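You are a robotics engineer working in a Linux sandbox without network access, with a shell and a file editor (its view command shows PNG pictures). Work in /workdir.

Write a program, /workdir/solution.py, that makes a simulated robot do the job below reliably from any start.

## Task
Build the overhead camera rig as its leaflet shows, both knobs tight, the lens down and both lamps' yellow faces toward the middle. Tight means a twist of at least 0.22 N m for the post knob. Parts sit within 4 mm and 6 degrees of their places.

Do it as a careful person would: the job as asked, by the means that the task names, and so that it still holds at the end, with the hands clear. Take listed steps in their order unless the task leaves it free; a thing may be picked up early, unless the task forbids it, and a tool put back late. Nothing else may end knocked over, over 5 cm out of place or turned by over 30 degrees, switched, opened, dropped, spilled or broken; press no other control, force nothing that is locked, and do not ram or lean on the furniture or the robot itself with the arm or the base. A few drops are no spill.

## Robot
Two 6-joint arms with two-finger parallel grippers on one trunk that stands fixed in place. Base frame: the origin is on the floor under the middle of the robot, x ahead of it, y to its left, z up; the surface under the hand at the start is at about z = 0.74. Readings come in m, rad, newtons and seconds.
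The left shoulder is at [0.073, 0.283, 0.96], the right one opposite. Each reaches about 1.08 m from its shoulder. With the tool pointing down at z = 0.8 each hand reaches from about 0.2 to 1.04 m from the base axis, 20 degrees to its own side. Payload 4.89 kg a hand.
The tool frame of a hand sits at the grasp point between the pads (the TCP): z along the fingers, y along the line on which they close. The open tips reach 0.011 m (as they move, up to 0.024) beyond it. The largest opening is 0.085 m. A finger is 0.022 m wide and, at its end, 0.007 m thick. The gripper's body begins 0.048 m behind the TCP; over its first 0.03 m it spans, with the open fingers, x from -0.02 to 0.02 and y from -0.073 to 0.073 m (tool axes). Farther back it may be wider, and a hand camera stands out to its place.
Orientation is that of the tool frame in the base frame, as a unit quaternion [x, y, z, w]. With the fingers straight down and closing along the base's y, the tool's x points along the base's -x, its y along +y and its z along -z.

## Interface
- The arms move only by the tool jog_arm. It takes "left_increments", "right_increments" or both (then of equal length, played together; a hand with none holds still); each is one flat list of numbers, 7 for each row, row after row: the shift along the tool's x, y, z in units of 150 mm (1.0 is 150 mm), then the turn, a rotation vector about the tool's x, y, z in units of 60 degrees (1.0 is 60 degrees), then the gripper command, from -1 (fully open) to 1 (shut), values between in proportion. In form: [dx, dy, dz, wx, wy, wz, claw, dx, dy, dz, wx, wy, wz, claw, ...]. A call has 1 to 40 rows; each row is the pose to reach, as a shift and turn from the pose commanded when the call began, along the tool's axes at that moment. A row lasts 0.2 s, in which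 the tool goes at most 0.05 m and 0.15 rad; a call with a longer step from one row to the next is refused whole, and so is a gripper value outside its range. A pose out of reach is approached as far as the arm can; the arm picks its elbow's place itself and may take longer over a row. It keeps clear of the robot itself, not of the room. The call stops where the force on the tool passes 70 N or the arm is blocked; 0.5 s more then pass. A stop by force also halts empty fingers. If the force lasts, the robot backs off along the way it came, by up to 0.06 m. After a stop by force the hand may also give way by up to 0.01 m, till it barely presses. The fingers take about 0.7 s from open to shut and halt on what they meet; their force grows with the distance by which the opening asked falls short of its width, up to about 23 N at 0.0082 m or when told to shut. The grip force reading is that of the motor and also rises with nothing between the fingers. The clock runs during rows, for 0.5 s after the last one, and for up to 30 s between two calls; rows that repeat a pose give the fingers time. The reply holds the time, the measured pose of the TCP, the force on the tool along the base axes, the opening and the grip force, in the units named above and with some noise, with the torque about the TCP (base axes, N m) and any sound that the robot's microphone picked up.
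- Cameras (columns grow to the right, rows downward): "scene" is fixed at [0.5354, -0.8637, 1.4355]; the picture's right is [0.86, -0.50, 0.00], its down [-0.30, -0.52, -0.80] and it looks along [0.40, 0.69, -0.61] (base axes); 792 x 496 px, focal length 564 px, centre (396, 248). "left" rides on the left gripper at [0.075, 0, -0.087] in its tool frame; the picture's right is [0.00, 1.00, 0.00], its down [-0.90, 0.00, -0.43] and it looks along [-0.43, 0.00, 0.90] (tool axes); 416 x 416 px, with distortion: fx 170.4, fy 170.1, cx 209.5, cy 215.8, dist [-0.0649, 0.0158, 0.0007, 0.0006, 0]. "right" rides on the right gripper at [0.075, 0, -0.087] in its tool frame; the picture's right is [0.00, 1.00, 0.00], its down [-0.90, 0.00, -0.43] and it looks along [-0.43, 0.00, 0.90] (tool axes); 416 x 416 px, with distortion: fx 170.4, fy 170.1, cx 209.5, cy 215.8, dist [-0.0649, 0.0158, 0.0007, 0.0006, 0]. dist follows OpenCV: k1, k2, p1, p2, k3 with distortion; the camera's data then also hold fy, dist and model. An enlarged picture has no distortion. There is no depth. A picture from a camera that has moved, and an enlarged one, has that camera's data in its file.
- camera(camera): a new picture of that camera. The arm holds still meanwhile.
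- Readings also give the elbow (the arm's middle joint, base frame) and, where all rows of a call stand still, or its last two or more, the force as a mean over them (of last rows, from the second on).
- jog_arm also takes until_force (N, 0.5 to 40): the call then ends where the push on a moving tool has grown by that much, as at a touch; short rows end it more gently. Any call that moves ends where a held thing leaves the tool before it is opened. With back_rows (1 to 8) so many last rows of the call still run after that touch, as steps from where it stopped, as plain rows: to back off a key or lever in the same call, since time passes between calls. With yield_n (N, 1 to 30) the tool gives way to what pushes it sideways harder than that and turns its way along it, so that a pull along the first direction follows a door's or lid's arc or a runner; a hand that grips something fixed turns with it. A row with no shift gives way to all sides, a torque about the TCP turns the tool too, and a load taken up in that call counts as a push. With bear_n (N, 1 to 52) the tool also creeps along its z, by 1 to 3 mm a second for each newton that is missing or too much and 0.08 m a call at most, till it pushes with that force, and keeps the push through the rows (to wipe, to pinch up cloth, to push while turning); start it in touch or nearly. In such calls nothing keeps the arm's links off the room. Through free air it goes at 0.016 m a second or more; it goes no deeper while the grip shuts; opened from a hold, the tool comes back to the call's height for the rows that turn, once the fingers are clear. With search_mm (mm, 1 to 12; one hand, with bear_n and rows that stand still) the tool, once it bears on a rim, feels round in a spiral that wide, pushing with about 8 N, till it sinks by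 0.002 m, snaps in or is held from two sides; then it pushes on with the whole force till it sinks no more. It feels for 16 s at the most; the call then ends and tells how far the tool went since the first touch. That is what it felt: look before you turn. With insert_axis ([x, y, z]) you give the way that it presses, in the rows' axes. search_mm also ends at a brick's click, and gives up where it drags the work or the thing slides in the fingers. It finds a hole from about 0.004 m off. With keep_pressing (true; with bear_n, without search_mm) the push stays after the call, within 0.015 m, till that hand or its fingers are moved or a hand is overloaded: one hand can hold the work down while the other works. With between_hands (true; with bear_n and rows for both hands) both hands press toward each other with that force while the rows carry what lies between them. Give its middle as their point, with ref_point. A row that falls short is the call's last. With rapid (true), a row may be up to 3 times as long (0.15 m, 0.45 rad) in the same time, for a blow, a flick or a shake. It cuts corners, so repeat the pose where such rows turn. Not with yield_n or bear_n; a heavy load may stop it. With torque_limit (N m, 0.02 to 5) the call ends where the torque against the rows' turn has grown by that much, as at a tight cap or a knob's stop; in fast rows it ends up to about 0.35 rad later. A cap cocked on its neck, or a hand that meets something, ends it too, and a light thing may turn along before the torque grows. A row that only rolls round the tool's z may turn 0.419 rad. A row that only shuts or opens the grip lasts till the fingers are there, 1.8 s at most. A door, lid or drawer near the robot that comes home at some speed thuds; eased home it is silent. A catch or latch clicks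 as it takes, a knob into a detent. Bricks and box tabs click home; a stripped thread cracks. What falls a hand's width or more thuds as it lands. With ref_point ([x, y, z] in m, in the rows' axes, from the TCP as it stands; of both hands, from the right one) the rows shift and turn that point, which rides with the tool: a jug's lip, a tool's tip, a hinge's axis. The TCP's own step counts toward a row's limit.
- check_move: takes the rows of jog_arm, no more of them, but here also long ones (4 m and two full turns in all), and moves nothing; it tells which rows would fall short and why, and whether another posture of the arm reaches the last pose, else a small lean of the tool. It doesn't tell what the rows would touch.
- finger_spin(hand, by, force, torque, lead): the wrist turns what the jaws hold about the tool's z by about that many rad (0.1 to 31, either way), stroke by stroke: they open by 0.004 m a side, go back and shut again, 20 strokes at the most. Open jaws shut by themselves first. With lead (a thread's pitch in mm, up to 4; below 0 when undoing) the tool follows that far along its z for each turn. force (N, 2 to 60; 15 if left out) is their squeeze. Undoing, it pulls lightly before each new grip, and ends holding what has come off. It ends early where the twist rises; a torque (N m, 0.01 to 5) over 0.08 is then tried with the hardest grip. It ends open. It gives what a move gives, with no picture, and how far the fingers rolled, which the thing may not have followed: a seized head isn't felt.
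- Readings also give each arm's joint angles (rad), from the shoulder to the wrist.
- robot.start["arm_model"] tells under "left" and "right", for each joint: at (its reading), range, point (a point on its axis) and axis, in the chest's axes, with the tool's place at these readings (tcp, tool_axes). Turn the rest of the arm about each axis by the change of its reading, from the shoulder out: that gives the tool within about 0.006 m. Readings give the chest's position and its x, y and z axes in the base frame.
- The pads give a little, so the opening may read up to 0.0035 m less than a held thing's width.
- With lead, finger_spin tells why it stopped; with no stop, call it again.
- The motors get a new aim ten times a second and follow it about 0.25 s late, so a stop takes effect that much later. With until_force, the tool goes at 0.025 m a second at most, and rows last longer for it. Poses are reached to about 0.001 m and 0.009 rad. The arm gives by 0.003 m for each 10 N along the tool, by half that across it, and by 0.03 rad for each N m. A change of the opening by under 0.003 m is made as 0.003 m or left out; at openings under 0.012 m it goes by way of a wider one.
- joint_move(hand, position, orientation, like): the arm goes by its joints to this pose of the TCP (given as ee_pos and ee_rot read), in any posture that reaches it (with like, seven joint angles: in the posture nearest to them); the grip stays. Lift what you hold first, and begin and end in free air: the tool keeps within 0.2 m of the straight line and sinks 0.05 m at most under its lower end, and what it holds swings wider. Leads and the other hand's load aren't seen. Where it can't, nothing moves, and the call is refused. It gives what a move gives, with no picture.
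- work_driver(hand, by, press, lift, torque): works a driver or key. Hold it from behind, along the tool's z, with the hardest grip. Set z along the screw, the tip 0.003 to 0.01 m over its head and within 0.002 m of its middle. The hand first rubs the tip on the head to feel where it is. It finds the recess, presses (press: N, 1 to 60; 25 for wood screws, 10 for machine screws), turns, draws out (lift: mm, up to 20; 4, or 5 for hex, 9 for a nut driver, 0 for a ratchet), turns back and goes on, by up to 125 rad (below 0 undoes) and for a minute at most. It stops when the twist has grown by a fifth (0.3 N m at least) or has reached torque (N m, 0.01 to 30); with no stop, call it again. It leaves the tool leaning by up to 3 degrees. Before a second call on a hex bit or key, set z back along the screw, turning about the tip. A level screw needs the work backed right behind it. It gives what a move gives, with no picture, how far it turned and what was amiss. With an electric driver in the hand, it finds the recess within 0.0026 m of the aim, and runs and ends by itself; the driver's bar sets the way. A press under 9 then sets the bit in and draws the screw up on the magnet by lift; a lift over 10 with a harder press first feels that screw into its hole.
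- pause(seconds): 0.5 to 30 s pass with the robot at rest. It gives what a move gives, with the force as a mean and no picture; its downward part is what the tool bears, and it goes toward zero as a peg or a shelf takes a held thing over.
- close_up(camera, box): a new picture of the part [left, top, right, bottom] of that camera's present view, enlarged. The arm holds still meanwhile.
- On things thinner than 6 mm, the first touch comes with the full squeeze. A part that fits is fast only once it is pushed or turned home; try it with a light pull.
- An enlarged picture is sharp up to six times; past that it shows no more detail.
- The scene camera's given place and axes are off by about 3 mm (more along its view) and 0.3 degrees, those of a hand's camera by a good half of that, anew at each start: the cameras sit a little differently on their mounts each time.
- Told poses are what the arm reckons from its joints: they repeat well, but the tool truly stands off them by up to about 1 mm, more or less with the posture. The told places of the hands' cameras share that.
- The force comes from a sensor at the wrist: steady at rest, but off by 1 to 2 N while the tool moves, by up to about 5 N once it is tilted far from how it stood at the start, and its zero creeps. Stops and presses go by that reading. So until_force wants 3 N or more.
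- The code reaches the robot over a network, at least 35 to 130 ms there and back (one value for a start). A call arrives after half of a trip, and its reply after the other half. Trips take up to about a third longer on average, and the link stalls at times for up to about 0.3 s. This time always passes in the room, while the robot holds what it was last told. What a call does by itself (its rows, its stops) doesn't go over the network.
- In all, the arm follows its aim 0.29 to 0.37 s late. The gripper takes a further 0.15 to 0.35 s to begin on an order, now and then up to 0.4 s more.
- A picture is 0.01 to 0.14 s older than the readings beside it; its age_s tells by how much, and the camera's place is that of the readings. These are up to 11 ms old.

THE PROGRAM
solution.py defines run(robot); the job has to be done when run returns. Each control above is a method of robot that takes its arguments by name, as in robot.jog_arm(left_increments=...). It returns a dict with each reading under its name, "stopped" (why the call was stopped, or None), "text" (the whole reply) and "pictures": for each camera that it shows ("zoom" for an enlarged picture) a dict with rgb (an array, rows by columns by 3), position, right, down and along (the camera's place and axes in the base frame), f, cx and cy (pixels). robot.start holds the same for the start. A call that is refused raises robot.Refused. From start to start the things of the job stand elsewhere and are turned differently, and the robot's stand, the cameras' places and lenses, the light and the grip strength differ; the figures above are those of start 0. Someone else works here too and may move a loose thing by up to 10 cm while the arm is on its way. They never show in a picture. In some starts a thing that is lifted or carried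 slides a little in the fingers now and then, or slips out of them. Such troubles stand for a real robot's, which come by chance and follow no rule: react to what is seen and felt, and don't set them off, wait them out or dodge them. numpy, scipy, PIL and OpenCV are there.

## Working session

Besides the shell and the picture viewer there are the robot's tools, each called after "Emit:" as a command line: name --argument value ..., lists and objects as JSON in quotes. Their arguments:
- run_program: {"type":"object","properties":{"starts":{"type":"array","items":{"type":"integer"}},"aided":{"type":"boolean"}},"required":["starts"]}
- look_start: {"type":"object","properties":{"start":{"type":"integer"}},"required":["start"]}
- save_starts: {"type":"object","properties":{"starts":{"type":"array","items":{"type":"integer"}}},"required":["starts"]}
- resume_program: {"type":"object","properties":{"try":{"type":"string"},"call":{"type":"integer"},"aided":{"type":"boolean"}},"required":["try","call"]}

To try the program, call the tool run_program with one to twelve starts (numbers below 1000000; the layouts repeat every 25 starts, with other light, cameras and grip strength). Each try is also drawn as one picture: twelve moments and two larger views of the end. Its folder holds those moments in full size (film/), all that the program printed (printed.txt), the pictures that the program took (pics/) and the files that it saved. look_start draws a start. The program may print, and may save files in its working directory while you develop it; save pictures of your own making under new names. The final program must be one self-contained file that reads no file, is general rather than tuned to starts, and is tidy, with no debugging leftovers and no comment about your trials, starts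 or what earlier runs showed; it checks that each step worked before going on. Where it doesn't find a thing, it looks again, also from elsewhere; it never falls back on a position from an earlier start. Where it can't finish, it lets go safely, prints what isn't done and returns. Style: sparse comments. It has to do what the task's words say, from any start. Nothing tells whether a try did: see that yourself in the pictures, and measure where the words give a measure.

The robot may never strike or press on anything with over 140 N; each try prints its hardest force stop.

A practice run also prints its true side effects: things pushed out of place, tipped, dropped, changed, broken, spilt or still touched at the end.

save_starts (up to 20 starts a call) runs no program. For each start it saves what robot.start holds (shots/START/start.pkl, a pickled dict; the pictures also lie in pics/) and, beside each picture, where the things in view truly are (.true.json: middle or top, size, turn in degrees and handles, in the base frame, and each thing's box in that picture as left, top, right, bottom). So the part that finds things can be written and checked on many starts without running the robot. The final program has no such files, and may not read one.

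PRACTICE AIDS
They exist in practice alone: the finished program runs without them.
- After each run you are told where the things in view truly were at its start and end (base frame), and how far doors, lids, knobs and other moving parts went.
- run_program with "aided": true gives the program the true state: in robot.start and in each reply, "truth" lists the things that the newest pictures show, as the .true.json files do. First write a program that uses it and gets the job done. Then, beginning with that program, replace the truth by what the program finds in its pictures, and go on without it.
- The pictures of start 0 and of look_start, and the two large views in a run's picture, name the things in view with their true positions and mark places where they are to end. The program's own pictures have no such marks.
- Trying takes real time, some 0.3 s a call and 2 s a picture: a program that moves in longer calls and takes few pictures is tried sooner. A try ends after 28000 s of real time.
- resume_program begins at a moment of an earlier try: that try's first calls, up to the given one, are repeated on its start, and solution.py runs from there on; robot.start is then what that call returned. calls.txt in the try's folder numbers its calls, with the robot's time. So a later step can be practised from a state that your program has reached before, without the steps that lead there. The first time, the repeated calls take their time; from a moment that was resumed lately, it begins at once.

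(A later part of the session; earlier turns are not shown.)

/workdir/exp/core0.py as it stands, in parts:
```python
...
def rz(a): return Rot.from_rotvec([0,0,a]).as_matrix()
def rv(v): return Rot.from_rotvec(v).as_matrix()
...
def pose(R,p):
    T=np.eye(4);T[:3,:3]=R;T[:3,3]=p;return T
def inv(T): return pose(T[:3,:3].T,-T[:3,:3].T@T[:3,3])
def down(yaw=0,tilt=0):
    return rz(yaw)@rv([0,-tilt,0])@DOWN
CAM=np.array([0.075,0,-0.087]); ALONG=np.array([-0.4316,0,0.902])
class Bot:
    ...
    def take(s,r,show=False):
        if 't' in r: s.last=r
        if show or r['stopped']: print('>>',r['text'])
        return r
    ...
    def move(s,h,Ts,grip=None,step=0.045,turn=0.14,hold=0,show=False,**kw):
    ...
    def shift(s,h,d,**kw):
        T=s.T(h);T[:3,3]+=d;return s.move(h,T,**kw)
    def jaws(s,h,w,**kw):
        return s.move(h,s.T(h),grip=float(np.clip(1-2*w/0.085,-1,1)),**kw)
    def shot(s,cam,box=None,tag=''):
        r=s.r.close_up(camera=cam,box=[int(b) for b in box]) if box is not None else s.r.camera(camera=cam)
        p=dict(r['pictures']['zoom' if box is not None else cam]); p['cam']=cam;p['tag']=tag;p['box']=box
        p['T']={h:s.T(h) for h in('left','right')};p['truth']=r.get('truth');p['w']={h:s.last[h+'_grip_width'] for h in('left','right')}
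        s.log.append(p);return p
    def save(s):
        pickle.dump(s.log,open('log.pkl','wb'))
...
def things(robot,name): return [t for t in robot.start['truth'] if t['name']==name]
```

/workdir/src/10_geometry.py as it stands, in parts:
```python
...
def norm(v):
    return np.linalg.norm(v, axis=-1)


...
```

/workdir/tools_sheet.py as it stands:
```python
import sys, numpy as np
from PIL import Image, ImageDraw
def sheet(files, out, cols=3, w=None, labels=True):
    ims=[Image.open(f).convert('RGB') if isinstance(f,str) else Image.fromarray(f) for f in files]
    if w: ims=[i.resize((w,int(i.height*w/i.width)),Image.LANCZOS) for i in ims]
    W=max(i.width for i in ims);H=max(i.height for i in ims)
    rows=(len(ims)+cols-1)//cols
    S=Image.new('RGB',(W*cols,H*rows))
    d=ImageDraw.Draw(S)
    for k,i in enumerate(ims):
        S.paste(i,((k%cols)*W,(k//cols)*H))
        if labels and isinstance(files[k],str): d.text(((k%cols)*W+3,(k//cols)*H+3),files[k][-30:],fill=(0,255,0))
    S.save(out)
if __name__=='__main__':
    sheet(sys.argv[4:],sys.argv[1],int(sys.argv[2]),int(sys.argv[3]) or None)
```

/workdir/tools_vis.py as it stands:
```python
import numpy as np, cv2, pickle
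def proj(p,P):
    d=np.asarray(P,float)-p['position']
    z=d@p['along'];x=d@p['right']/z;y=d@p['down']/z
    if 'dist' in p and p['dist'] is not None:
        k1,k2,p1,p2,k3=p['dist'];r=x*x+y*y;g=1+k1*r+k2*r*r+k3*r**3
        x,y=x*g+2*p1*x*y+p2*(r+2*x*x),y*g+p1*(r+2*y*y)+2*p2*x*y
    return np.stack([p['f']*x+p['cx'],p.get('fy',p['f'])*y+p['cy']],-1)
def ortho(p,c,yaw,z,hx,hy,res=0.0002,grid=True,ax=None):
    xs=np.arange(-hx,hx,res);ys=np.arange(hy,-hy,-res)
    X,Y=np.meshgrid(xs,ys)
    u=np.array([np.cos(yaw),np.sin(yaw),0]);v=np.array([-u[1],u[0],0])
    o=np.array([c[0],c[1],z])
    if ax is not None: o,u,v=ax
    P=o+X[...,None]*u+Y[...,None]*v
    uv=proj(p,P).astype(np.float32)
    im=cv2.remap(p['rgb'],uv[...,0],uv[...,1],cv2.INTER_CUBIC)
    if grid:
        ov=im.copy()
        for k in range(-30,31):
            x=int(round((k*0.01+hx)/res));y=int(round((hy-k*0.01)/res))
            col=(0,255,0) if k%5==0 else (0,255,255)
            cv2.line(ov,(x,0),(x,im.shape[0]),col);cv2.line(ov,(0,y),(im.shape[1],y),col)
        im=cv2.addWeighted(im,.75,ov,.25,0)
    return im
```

View /workdir/pics/a.png

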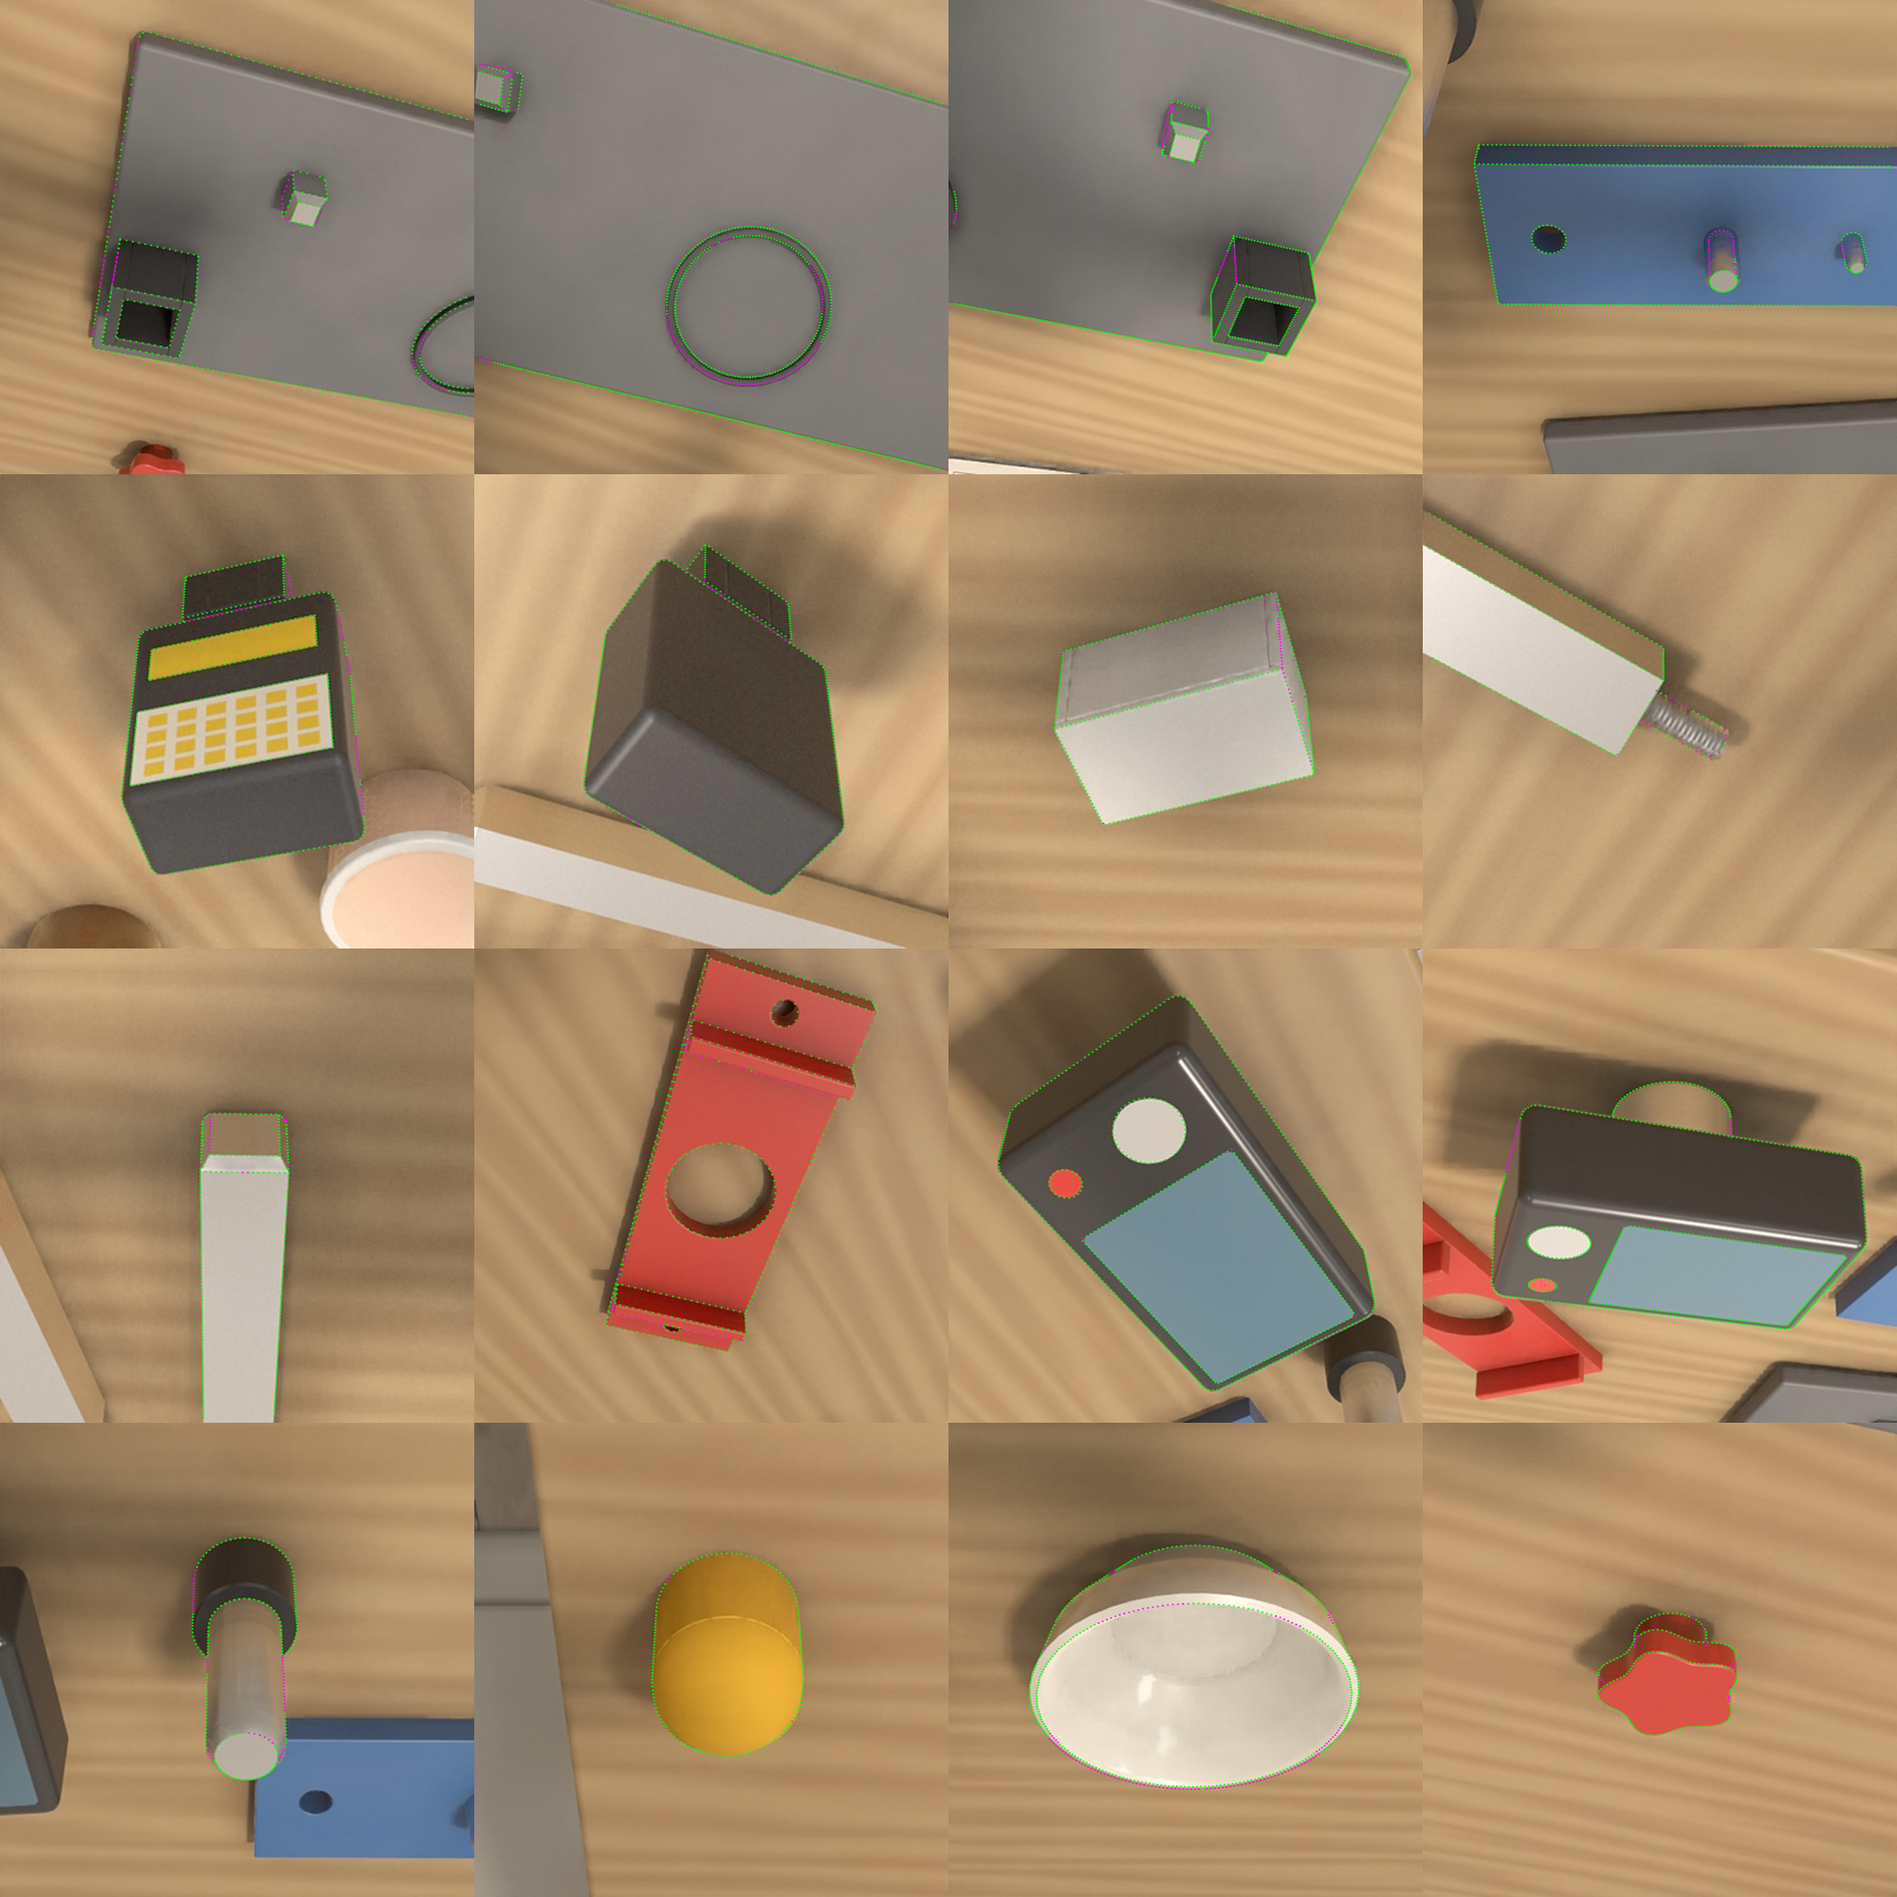

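```bash
cd /workdir
cat > exp/e2.py <<'EOF'
def brief(b,h,tag):
    L=b.last;print(tag,'t',L['t'],L[h+'_ee_pos'],'F',L[h+'_ft_force'],'M',L[h+'_ft_torque'],'w',L[h+'_grip_width'],L[h+'_gripper_force'])
def run(robot):
    b=Bot(robot)
    sc=robot.start['pictures']['scene'];eye=np.array(sc['position'])
    p=np.array([0.70,-0.33,0.93]);d=p+[0,0,.1]-eye;d/=np.linalg.norm(d)
    zt=np.array([0,0,-1.])-d*(-d[2]);zt/=np.linalg.norm(zt)
    def box(c,h):
        e=c-eye;u=sc['f']*(e@sc['right'])/(e@sc['along'])+sc['cx'];v=sc['f']*(e@sc['down'])/(e@sc['along'])+sc['cy']
        return [max(0,u-h*1.6),max(0,v-h),min(792,u+h*1.6),min(496,v+h)]
    R=np.stack([np.cross(d,zt),d,zt],1)
    b.move('right',pose(R,p),hold=3);b.shot('scene',box(p-zt*0.11,130),'side')
    R2=R@rz(np.pi/2)
    b.move('right',pose(R2,p),hold=3)
    for w in (0.085,0.06,0.035,0.0):
        b.jaws('right',w,hold=5);brief(b,'right','w%.3f'%w);b.shot('scene',box(p-zt*0.07,100),'front');b.shot('right',None,'fing');b.shot('right',[130,200,290,360],'fing')
    b.jaws('right',0.06)
    t=things(robot,'rig base')[0];a=np.radians(-85.3)
    B=pose(rz(a),[0.876,-0.071,0.74]);s=(B@[0.15,0.02,0.03,1])[:3]
    G=pose(down(a+np.pi/2),s+[0,0,0.007])
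    up=G.copy();up[2,3]+=0.1
    b.move('right',up,hold=2);b.move('right',G,hold=2,step=0.02);brief(b,'right','at')
    b.jaws('right',0,hold=3);brief(b,'right','shut')
    for k in range(3):
        b.shift('right',[0,0,0.008],hold=4);brief(b,'right','lift');b.shot('scene',[220,190,440,370],'base');print([x for x in b.log[-1]['truth'] if x['name']=='rig base'])
    b.move('right',G,hold=3,step=0.005);brief(b,'right','down')
    for dd in ([0.02,0,0],[0.02,0,0],[0,-0.02,0],[-0.04,0.0,0],[0,0.06,0]):
        b.shift('right',dd,step=0.008,hold=2);brief(b,'right','drag');b.shot('scene',[220,190,440,370],'base');print([(x['centre'],x['yaw']) for x in b.log[-1]['truth'] if x['name']=='rig base'])
    T=b.T('right');T[:3,:3]=rz(-0.2)@T[:3,:3]
    b.move('right',T,turn=0.02,hold=2);brief(b,'right','turn');b.shot('scene',[220,190,440,370],'base');print([(x['centre'],x['yaw']) for x in b.log[-1]['truth'] if x['name']=='rig base'])
    b.jaws('right',0.06,hold=3);b.shift('right',[0,0,0.1])
    # how well small corrections work
    for k in range(4):
        T=pose(down(0.5*k-.5,0.1*k),[0.7,-0.3+0.05*k,0.95])
        for j in range(4):
            b.move('right',T,hold=2);print(k,j,np.round((b.T('right')[:3,3]-T[:3,3])*1000,1),np.round(Rot.from_matrix((inv(T)@b.T('right'))[:3,:3]).as_rotvec()*1000))
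        b.take(robot.pause(seconds=1));print(k,'p',np.round((b.T('right')[:3,3]-T[:3,3])*1000,1),np.round(Rot.from_matrix((inv(T)@b.T('right'))[:3,:3]).as_rotvec()*1000))
    b.save()
EOF
cat exp/core0.py exp/e2.py > solution.py
```

```text
(no output)
```

Emit:
run_program --starts '[0]' --aided true

```text
start 0: the program ran to its end; ended at 84 s after 64 calls; force stops 0; side effects: none; picture: runs/004_start0/film.png
truly, at the start (base frame, m): rig base middle [0.876, -0.072, 0.76], turned -85.0 degrees; prop dish middle [1.042, -0.393, 0.756], turned 117.0 degrees; cross bar middle [0.734, -0.086, 0.754], turned -91.0 degrees; square post middle [0.822, 0.334, 0.75], turned -91.0 degrees; camera cradle middle [0.806, -0.387, 0.75], turned -137.0 degrees; pocket camera middle [0.671, -0.353, 0.766], turned -86.0 degrees; diffuser hood middle [0.778, 0.182, 0.756], turned -72.0 degrees; microphone middle [0.662, -0.257, 0.773], turned 29.0 degrees; video lamp middle [0.666, 0.125, 0.781], turned 129.0 degrees; microphone windscreen middle [0.851, -0.515, 0.761], turned -100.0 degrees; diffuser hood middle [0.666, 0.022, 0.756], turned -81.0 degrees; square post middle [0.76, 0.268, 0.75], turned -78.0 degrees; video lamp middle [0.773, 0.418, 0.781], turned -16.0 degrees; post knob middle [1.044, -0.184, 0.75], turned -145.0 degrees; post knob middle [1.08, -0.495, 0.75], turned 119.0 degrees; chili relish pot middle [0.677, 0.51, 0.758], turned -90.0 degrees
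truly, at the end (base frame, m): rig base middle [0.873, -0.034, 0.76], turned -86.0 degrees; prop dish middle [1.042, -0.393, 0.756], turned 117.0 degrees; cross bar middle [0.734, -0.086, 0.754], turned -91.0 degrees; square post middle [0.822, 0.334, 0.75], turned -91.0 degrees; camera cradle middle [0.806, -0.387, 0.75], turned -137.0 degrees; pocket camera middle [0.671, -0.353, 0.766], turned -86.0 degrees; diffuser hood middle [0.778, 0.182, 0.756], turned -72.0 degrees; microphone middle [0.662, -0.257, 0.773], turned 29.0 degrees; video lamp middle [0.666, 0.125, 0.781], turned 129.0 degrees; microphone windscreen middle [0.851, -0.515, 0.761], turned -100.0 degrees; diffuser hood middle [0.666, 0.022, 0.756], turned -81.0 degrees; square post middle [0.76, 0.268, 0.75], turned -78.0 degrees; video lamp middle [0.773, 0.418, 0.781], turned -16.0 degrees; post knob middle [1.044, -0.184, 0.75], turned -145.0 degrees; post knob middle [1.08, -0.495, 0.75], turned 119.0 degrees; chili relish pot middle [0.677, 0.51, 0.758], turned -90.0 degrees
, -0.3305, 0.9296] F [-1.1, 0.6, 0.0] M [-0.07, -0.09, 0.08] w 0.0 17.6
at t 25.2 [0.9086, -0.2191, 0.7772] F [-0.7, -0.8, 0.6] M [0.13, -0.09, 0.01] w 0.0598 0.1
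shut t 27.4 [0.9086, -0.2197, 0.7765] F [-1.2, -2.8, 0.5] M [-0.02, -0.16, 0.02] w 0.0309 22.8
lift t 29.1 [0.9077, -0.2197, 0.7775] F [1.3, -3.9, -10.6] M [0.06, 0.05, -0.04] w 0.0309 22.9
[{'name': 'rig base', 'centre': [0.875, -0.072, 0.76], 'size': [0.34, 0.14, 0.04], 'yaw': -86.0, 'tilt': 0, 'foot_top_z': [0.74, 0.781]}]
lift t 30.9 [0.9083, -0.2184, 0.788] F [-2.9, 1.7, -15.1] M [-0.33, -0.44, 0.27] w 0.0309 22.9
[{'name': 'rig base', 'centre': [0.875, -0.071, 0.766], 'size': [0.34, 0.14, 0.04], 'yaw': -85.0, 'tilt': 2, 'foot_top_z': [0.74, 0.792]}]
lift t 32.8 [0.9086, -0.2174, 0.7949] F [-1.7, 3.7, -15.5] M [-0.77, -0.05, -0.14] w 0.0313 23.2
[{'name': 'rig base', 'centre': [0.875, -0.07, 0.769], 'size': [0.34, 0.14, 0.04], 'yaw': -85.0, 'tilt': 3, 'foot_top_z': [0.739, 0.799]}]
down t 35.0 [0.9083, -0.2194, 0.7826] F [-0.4, 1.0, -13.1] M [-0.38, 0.17, -0.12] w 0.0309 22.6
drag t 36.8 [0.9272, -0.2186, 0.782] F [-4.7, 2.0, -13.4] M [-0.32, -0.18, 0.71] w 0.0316 22.4
[([0.886, -0.073, 0.762], -82.0)]
drag t 38.7 [0.9474, -0.2186, 0.7825] F [-5.4, 3.6, -14.0] M [-0.51, -0.32, 0.86] w 0.0326 23.2
[([0.898, -0.075, 0.762], -79.0)]
drag t 40.5 [0.9462, -0.2386, 0.7811] F [-3.3, 4.8, -13.9] M [-0.28, 0.13, 0.35] w 0.032 22.8
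[([0.902, -0.093, 0.761], -81.0)]
drag t 43.0 [0.9091, -0.2429, 0.783] F [4.4, -4.8, -12.1] M [-0.14, 0.22, -0.76] w 0.0313 23.2
[([0.883, -0.094, 0.761], -88.0)]
drag t 45.8 [0.9073, -0.1838, 0.7832] F [1.6, -8.2, -12.1] M [-0.2, 0.09, 0.04] w 0.0309 22.7
[([0.875, -0.036, 0.76], -85.0)]
turn t 49.3 [0.9069, -0.1826, 0.7836] F [-1.4, -4.6, -12.3] M [-0.21, -0.14, 0.77] w 0.0347 22.7
[([0.873, -0.034, 0.76], -86.0)]
0 0 [ 0.6 -0.2  0.5] [ 5. -3.  1.]
0 1 [-0.2  0.6  0.6] [-3.  5.  1.]
0 2 [ 0.5  0.  -0.5] [-3. -3.  1.]
0 3 [-0.7 -0.2 -0.1] [ 2.  1. -7.]
0 p [-0.7 -0.3 -0.1] [ 2.  1. -7.]
1 0 [0.8 0.  0.8] [ 0. -2.  4.]
1 1 [ 0.   0.5 -0.3] [ 0. -2.  6.]
1 2 [-0.7 -0.7 -0.2] [-6.  6. -4.]
1 3 [0.7 0.2 0. ] [ 6.  2. -6.]
1 p [0.7 0.2 0. ] [ 6.  2. -6.]
2 0 [-0.1 -0.   0. ] [ 5. -4.  4.]
2 1 [ 0.  -0.2  0. ] [-5.  0. -1.]
2 2 [ 0.  -0.2  0.1] [-5.  0. -1.]
2 3 [ 0.  -0.   0.1] [7. 3. 4.]
2 p [ 0.  -0.   0.1] [7. 3. 4.]
3 0 [0.1 0.2 0. ] [-0. -2. -2.]
3 1 [0.  0.2 0.1] [ 2. -1. -3.]
3 2 [0.  0.2 0.1] [ 2. -1. -3.]
3 3 [0.1 0.1 0. ] [-6. -1.  8.]
3 p [0.1 0.2 0.1] [-6. -1.  8.]
```

```bash
cd /workdir; python3 - <<'EOF'
import pickle, numpy as np
from tools_sheet import sheet
from tools_vis import *
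L=pickle.load(open('runs/004_start0/log.pkl','rb'))
def g(im): return (255*(im/255.)**0.6).astype(np.uint8)
ims=[]
for p in L:
    T=p['T']['right']
    if p['tag']=='side': ims.append(g(ortho(p,[0,0],0,0,0.15,0.17,0.0005,ax=(T[:3,3]-T[:3,2]*0.1,T[:3,0],-T[:3,2]))))
    if p['tag']=='front': ims.append(g(ortho(p,[0,0],0,0,0.10,0.17,0.0005,ax=(T[:3,3]-T[:3,2]*0.1,T[:3,1],-T[:3,2]))))
import cv2
cv2.imwrite('pics/a.png',np.hstack(ims[:4])[...,::-1])
sheet([g(p['rgb']) for p in L if p['tag']=='fing'],'pics/b.png',4,380)
EOF
cat > exp/e3.py <<'EOF'
class B2(Bot):
    def __init__(s,robot):
        Bot.__init__(s,robot); s.cmd={h:Bot.T(s,h) for h in('left','right')}
    def T(s,h): return s.cmd[h].copy()
    def M(s,h): return Bot.T(s,h)
    def move(s,h,T,**kw):
        r=Bot.move(s,h,T,**kw); s.cmd[h]=(T if isinstance(T,np.ndarray) else T[-1]).copy(); return r
    def err(s,h,tag):
        print(tag.ljust(14),np.round((s.M(h)[:3,3]-s.cmd[h][:3,3])*1000,1),np.round(Rot.from_matrix(s.M(h)[:3,:3]@s.cmd[h][:3,:3].T).as_rotvec()*1000), s.last['t'])
def run(robot):
    b=B2(robot);h='right'
    for k in range(3):
        T=pose(down(0.5*k-.5,0.1*k),[0.7,-0.3+0.05*k,0.95])
        b.move(h,T);b.err(h,'big')
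        b.move(h,T,hold=2);b.err(h,'same')
        for j in range(3): b.shift(h,[0,0,-0.01],hold=1);b.err(h,'down10')
        b.shift(h,[0,0,-0.03],step=0.003,hold=1);b.err(h,'down30slow')
        for j in range(4): b.shift(h,[0.0004,0,0],hold=1);b.err(h,'x.4')
        for j in range(5):
            T=b.T(h);T[:3,:3]=rz(0.003)@T[:3,:3];b.move(h,T,hold=1);b.err(h,'yaw3')
        for j in range(4):
            T=b.T(h);T[:3,:3]=rv([0,0.003,0])@T[:3,:3];b.move(h,T,hold=1);b.err(h,'pitch3')
    b=Bot(robot);b.last=robot.pause(seconds=0.5)
    b.jaws('right',0.06)
    a=np.radians(-85.3)
    B=pose(rz(a),[0.876,-0.071,0.74]);s=(B@[0.15,0.02,0.03,1])[:3]
    G=pose(down(a+np.pi/2),s+[0,0,0.007])
    up=G.copy();up[2,3]+=0.1
    b.move('right',up,hold=2);b.move('right',G,hold=2,step=0.02)
    b.jaws('right',0,hold=3)
    for dd in ([0,-0.02,0],[0,0.05,0],[0,0.04,0]):
        b.shift('right',dd,step=0.008,hold=2);print(b.last['right_ft_force'],b.last['right_ft_torque'])
    b.jaws('right',0.06,hold=3);b.shift('right',[0,0,0.1]);b.shift('right',[-.2,-.2,0.1])
EOF
cat exp/core0.py exp/e3.py > solution.py
```

```text
(no output)
```

Emit:
run_program --starts '[0]' --aided true

```text
start 0: the program ran to its end; ended at 95 s after 68 calls; force stops 0; side effects: none; picture: runs/005_start0/film.png
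truly, at the start (base frame, m): rig base middle [0.876, -0.072, 0.76], turned -85.0 degrees; prop dish middle [1.042, -0.393, 0.756], turned 117.0 degrees; cross bar middle [0.734, -0.086, 0.754], turned -91.0 degrees; square post middle [0.822, 0.334, 0.75], turned -91.0 degrees; camera cradle middle [0.806, -0.387, 0.75], turned -137.0 degrees; pocket camera middle [0.671, -0.353, 0.766], turned -86.0 degrees; diffuser hood middle [0.778, 0.182, 0.756], turned -72.0 degrees; microphone middle [0.662, -0.257, 0.773], turned 29.0 degrees; video lamp middle [0.666, 0.125, 0.781], turned 129.0 degrees; microphone windscreen middle [0.851, -0.515, 0.761], turned -100.0 degrees; diffuser hood middle [0.666, 0.022, 0.756], turned -81.0 degrees; square post middle [0.76, 0.268, 0.75], turned -78.0 degrees; video lamp middle [0.773, 0.418, 0.781], turned -16.0 degrees; post knob middle [1.044, -0.184, 0.75], turned -145.0 degrees; post knob middle [1.08, -0.495, 0.75], turned 119.0 degrees; chili relish pot middle [0.677, 0.51, 0.758], turned -90.0 degrees
truly, at the end (base frame, m): rig base middle [0.875, -0.007, 0.76], turned -85.0 degrees; prop dish middle [1.042, -0.393, 0.756], turned 117.0 degrees; cross bar middle [0.734, -0.086, 0.754], turned -91.0 degrees; square post middle [0.822, 0.334, 0.75], turned -91.0 degrees; camera cradle middle [0.806, -0.387, 0.75], turned -137.0 degrees; pocket camera middle [0.671, -0.353, 0.766], turned -86.0 degrees; diffuser hood middle [0.778, 0.183, 0.756], turned -72.0 degrees; microphone middle [0.662, -0.257, 0.773], turned 29.0 degrees; video lamp middle [0.666, 0.125, 0.781], turned 129.0 degrees; microphone windscreen middle [0.851, -0.515, 0.761], turned -100.0 degrees; diffuser hood middle [0.666, 0.022, 0.756],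 turned -81.0 degrees; square post middle [0.76, 0.268, 0.75], turned -78.0 degrees; video lamp middle [0.773, 0.418, 0.781], turned -16.0 degrees; post knob middle [1.044, -0.184, 0.75], turned -145.0 degrees; post knob middle [1.08, -0.495, 0.75], turned 119.0 degrees; chili relish pot middle [0.677, 0.51, 0.758], turned -90.0 degrees
0.3] [-4.  1. -3.] 14.0
yaw3           [-0.3 -0.4  0.2] [-4.  1.  4.] 15.1
yaw3           [-0.3 -0.4  0.2] [-4.  1.  1.] 16.3
yaw3           [-0.3 -0.4  0.2] [-4.  1. -2.] 17.4
yaw3           [-0.4 -0.4  0.2] [-4. -1.  3.] 18.5
yaw3           [-0.3 -0.4  0.2] [-4. -1.  0.] 19.7
pitch3         [-0.3 -0.4  0.2] [-4. -4.  0.] 20.8
pitch3         [-0.3 -0.4  0.2] [-0.  2.  0.] 21.9
pitch3         [-0.3 -0.5  0.3] [-0. -1.  0.] 23.1
pitch3         [-0.3 -0.5  0.2] [-0. -4.  0.] 24.2
big            [-0.1  0.1  0. ] [-4. -0.  2.] 25.8
same           [0.2 0.  0. ] [-2.  2.  2.] 27.1
down10         [ 0.3  0.  -0.2] [-2.  2.  2.] 28.2
down10         [ 0.4 -0.2  0. ] [-2.  2.  2.] 29.4
down10         [ 0.5 -0.2  0. ] [-2.  2.  2.] 30.5
down30slow     [ 0.6 -0.2 -0.3] [-2.  2.  2.] 33.6
x.4            [ 0.1 -0.1 -0.3] [-2.  2.  2.] 34.8
x.4            [-0.3 -0.2 -0.3] [-2.  2.  2.] 35.9
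x.4            [ 0.2 -0.1 -0.5] [-2.  2.  2.] 37.1
x.4            [-0.2 -0.1 -0.4] [-2.  2.  2.] 38.3
yaw3           [-0.2 -0.1 -0.4] [-2.  2. -1.] 39.4
yaw3           [-0.2 -0.1 -0.5] [-2.  2. -4.] 40.5
yaw3           [-0.2 -0.1 -0.4] [-3.  2.  1.] 41.7
yaw3           [-0.2 -0.1 -0.4] [-3.  2. -2.] 42.8
yaw3           [-0.2 -0.1 -0.4] [-3.  2. -5.] 44.0
pitch3         [-0.2 -0.1 -0.4] [-3. -1. -5.] 45.1
pitch3         [-0.2 -0.1 -0.4] [-3. -4. -5.] 46.2
pitch3         [-0.3 -0.1 -0.4] [ 1. -1.  1.] 47.4
pitch3         [-0.3 -0.1 -0.4] [ 1. -4.  1.] 48.5
big            [ 0.  -0.4 -0.2] [-2.  1. -0.] 50.1
same           [ 0.  -0.6 -0.1] [-1.  1. -2.] 51.4
down10         [ 0.1 -0.1 -0.2] [-1.  1. -2.] 52.5
down10         [ 0.1 -0.2  0.1] [-1.  1. -2.] 53.7
down10         [ 0.2 -0.3  0.2] [-1.  1. -2.] 54.8
down30slow     [ 0.4 -0.   0. ] [-1.  1. -2.] 58.0
x.4            [ 0. -0.  0.] [-1.  1. -2.] 59.2
x.4            [-0.4 -0.   0. ] [-1.  1. -2.] 60.3
x.4            [ 0.  -0.6  0.1] [-1.  1. -2.] 61.5
x.4            [0.2 0.4 0. ] [-1.  1. -2.] 62.6
yaw3           [0.2 0.3 0. ] [-2.  1.  3.] 63.7
yaw3           [0.2 0.3 0. ] [-2.  1. -0.] 64.9
yaw3           [0.2 0.3 0. ] [-2.  1. -3.] 66.0
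yaw3           [0.2 0.3 0.1] [-3.  0.  2.] 67.3
yaw3           [0.2 0.3 0.1] [-3.  0. -1.] 68.4
pitch3         [0.2 0.3 0.1] [-3. -3. -1.] 69.5
pitch3         [0.2 0.3 0.1] [-3. -6. -1.] 70.7
pitch3         [0.3 0.3 0.1] [ 2. -3. -1.] 71.8
pitch3         [0.3 0.3 0.1] [ 2. -6. -1.] 72.9
[-2.3, 13.9, 1.6] [0.14, 0.29, -0.19]
[-1.9, -15.5, 0.6] [0.11, -0.4, 0.26]
[-1.8, -13.8, 0.9] [-0.2, -0.05, 0.34]
```

```bash
cd /workdir; head -40 runs/005_start0/printed.txt
```

```text
big            [0.  0.5 0.5] [-5.  3.  5.] 1.5
same           [-0.1  0.5  0.4] [-4.  1. -3.] 2.9
down10         [0.  0.3 0. ] [-4.  1. -3.] 4.0
down10         [0.2 0.1 0.1] [-4.  1. -3.] 5.2
down10         [0.1 0.4 0. ] [-4.  1. -3.] 6.3
down30slow     [0.5 0.2 0.1] [-4.  1. -3.] 9.4
x.4            [0.1 0.2 0.2] [-4.  1. -3.] 10.6
x.4            [-0.3  0.2  0.2] [-4.  1. -3.] 11.7
x.4            [ 0.1 -0.5  0.2] [-4.  1. -3.] 12.8
x.4            [-0.3 -0.4  0.3] [-4.  1. -3.] 14.0
yaw3           [-0.3 -0.4  0.2] [-4.  1.  4.] 15.1
yaw3           [-0.3 -0.4  0.2] [-4.  1.  1.] 16.3
yaw3           [-0.3 -0.4  0.2] [-4.  1. -2.] 17.4
yaw3           [-0.4 -0.4  0.2] [-4. -1.  3.] 18.5
yaw3           [-0.3 -0.4  0.2] [-4. -1.  0.] 19.7
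pitch3         [-0.3 -0.4  0.2] [-4. -4.  0.] 20.8
pitch3         [-0.3 -0.4  0.2] [-0.  2.  0.] 21.9
pitch3         [-0.3 -0.5  0.3] [-0. -1.  0.] 23.1
pitch3         [-0.3 -0.5  0.2] [-0. -4.  0.] 24.2
big            [-0.1  0.1  0. ] [-4. -0.  2.] 25.8
same           [0.2 0.  0. ] [-2.  2.  2.] 27.1
down10         [ 0.3  0.  -0.2] [-2.  2.  2.] 28.2
down10         [ 0.4 -0.2  0. ] [-2.  2.  2.] 29.4
down10         [ 0.5 -0.2  0. ] [-2.  2.  2.] 30.5
down30slow     [ 0.6 -0.2 -0.3] [-2.  2.  2.] 33.6
x.4            [ 0.1 -0.1 -0.3] [-2.  2.  2.] 34.8
x.4            [-0.3 -0.2 -0.3] [-2.  2.  2.] 35.9
x.4            [ 0.2 -0.1 -0.5] [-2.  2.  2.] 37.1
x.4            [-0.2 -0.1 -0.4] [-2.  2.  2.] 38.3
yaw3           [-0.2 -0.1 -0.4] [-2.  2. -1.] 39.4
yaw3           [-0.2 -0.1 -0.5] [-2.  2. -4.] 40.5
yaw3           [-0.2 -0.1 -0.4] [-3.  2.  1.] 41.7
yaw3           [-0.2 -0.1 -0.4] [-3.  2. -2.] 42.8
yaw3           [-0.2 -0.1 -0.4] [-3.  2. -5.] 44.0
pitch3         [-0.2 -0.1 -0.4] [-3. -1. -5.] 45.1
pitch3         [-0.2 -0.1 -0.4] [-3. -4. -5.] 46.2
pitch3         [-0.3 -0.1 -0.4] [ 1. -1.  1.] 47.4
pitch3         [-0.3 -0.1 -0.4] [ 1. -4.  1.] 48.5
big            [ 0.  -0.4 -0.2] [-2.  1. -0.] 50.1
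same           [ 0.  -0.6 -0.1] [-1.  1. -2.] 51.4
```

View /workdir/pics/a.png

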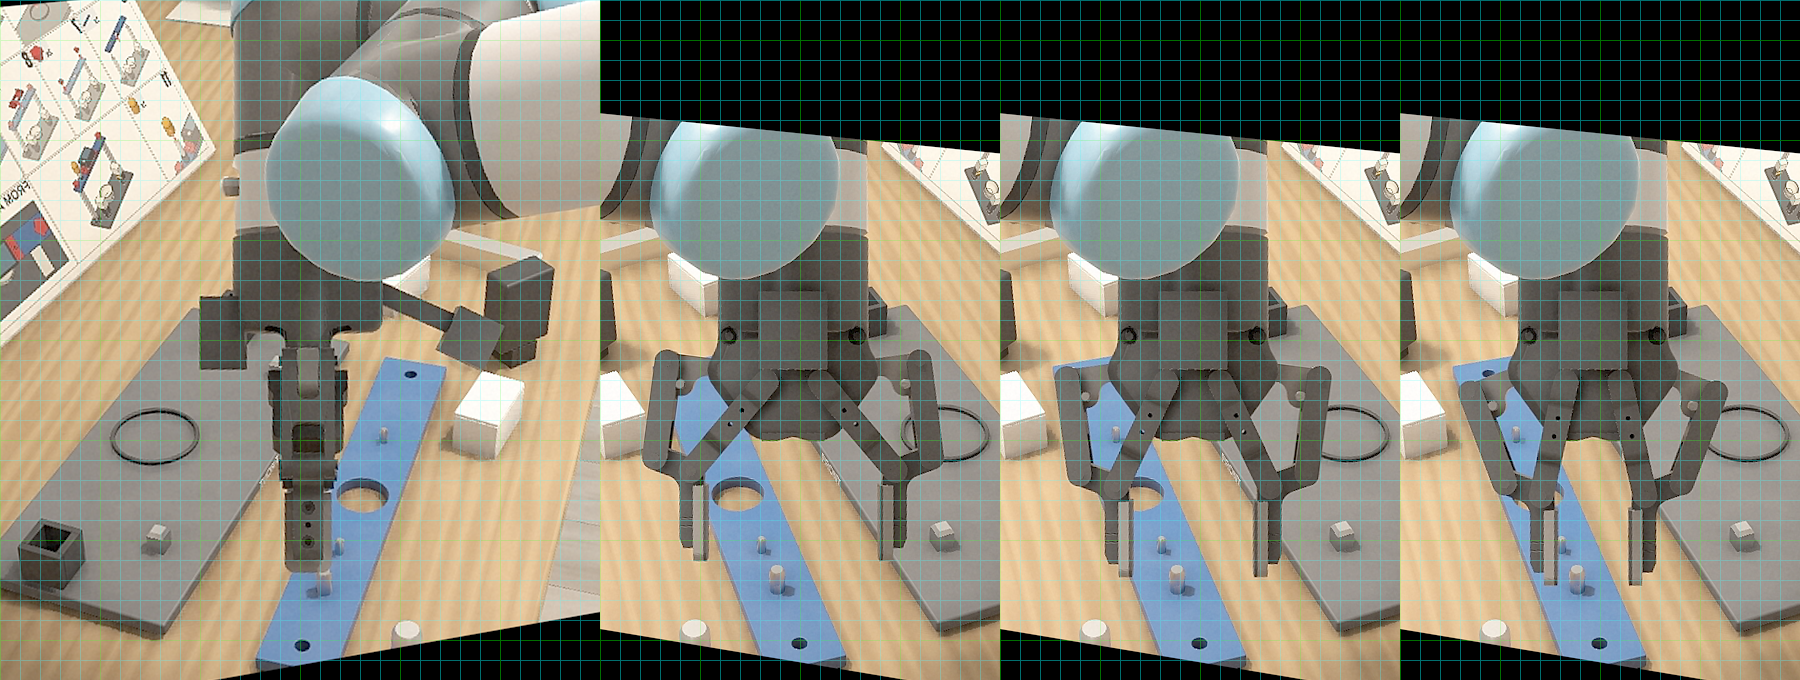

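View /workdir/pics/b.png

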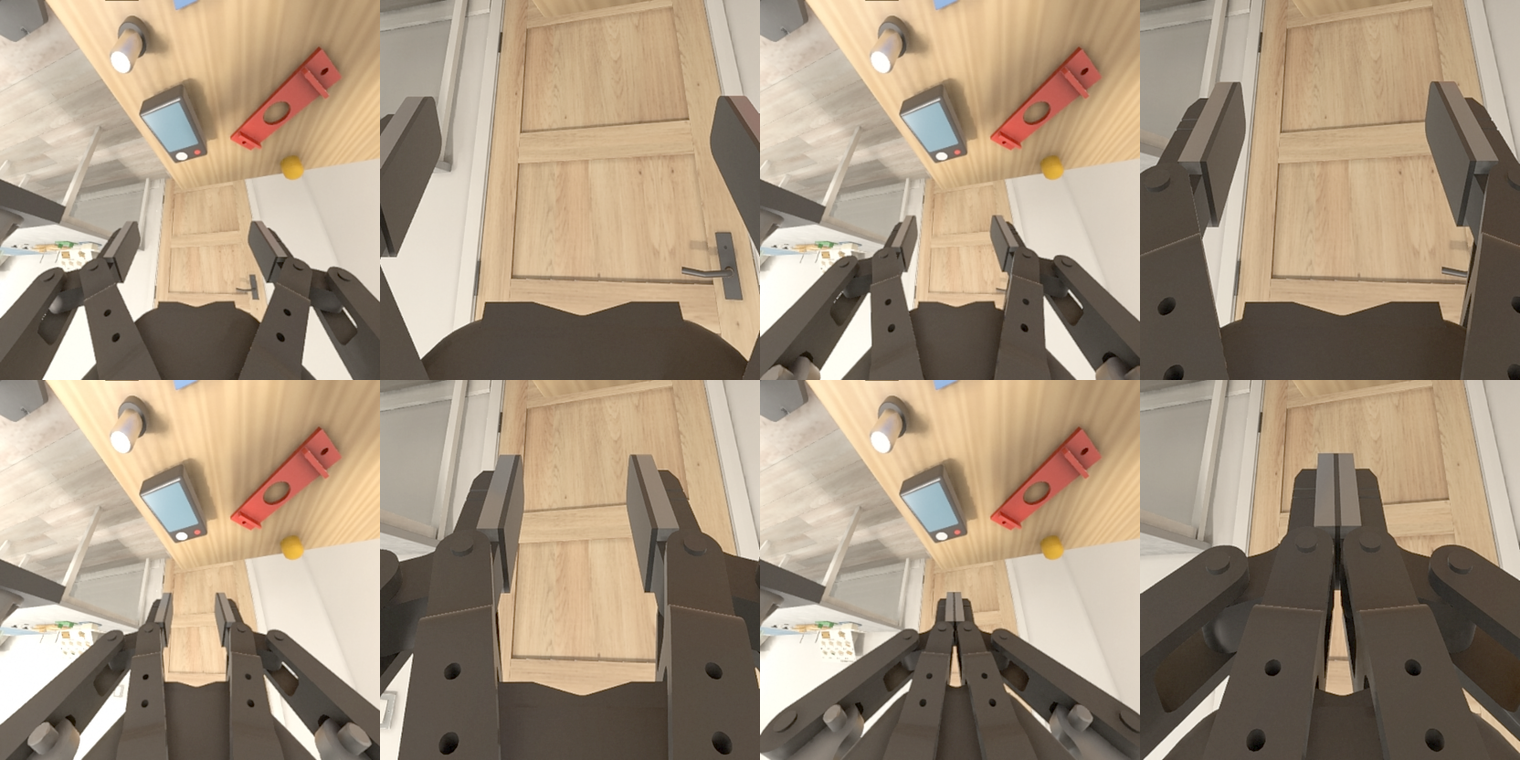

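```bash
cd /workdir; cat > exp/e4.py <<'EOF'
def run(robot):
    b=Bot(robot)
    def cam(x,y,tilt,yaw=0):
        R=down(np.radians(yaw),np.radians(tilt));return pose(R,np.array([x,y,1.15])-R@CAM)
    for h in('left','right'): b.shift(h,[0,0,1.09-b.T(h)[2,3]])
    b.move('right',cam(0.5,-0.55,10))
    for h,ys in(('left',(0.12,0.42)),('right',(-0.48,-0.18))):
        for x,y,tilt in((0.56,ys[0],15),(0.77,ys[0],15),(0.79,ys[1],15),(0.56,ys[1],15)) if h=='left' else ((0.56,ys[0],15),(0.79,ys[0],15),(0.77,ys[1],15),(0.56,ys[1],15)):
            T=cam(x,y,tilt);b.move(h,T,hold=3)
            print(h,np.round((b.T(h)[:3,3]-T[:3,3])*1000,1))
            for box in([4,10,212,218],[204,10,412,218],[4,130,212,338],[204,130,412,338]): b.shot(h,box,'survey')
            if x==0.56:
                b.shot(h,[110,185,310,385],'fingers')
        if h=='left': b.move(h,cam(0.42,0.6,10))
    b.save()
EOF
cat exp/core0.py exp/e4.py > solution.py
```

```text
(no output)
```

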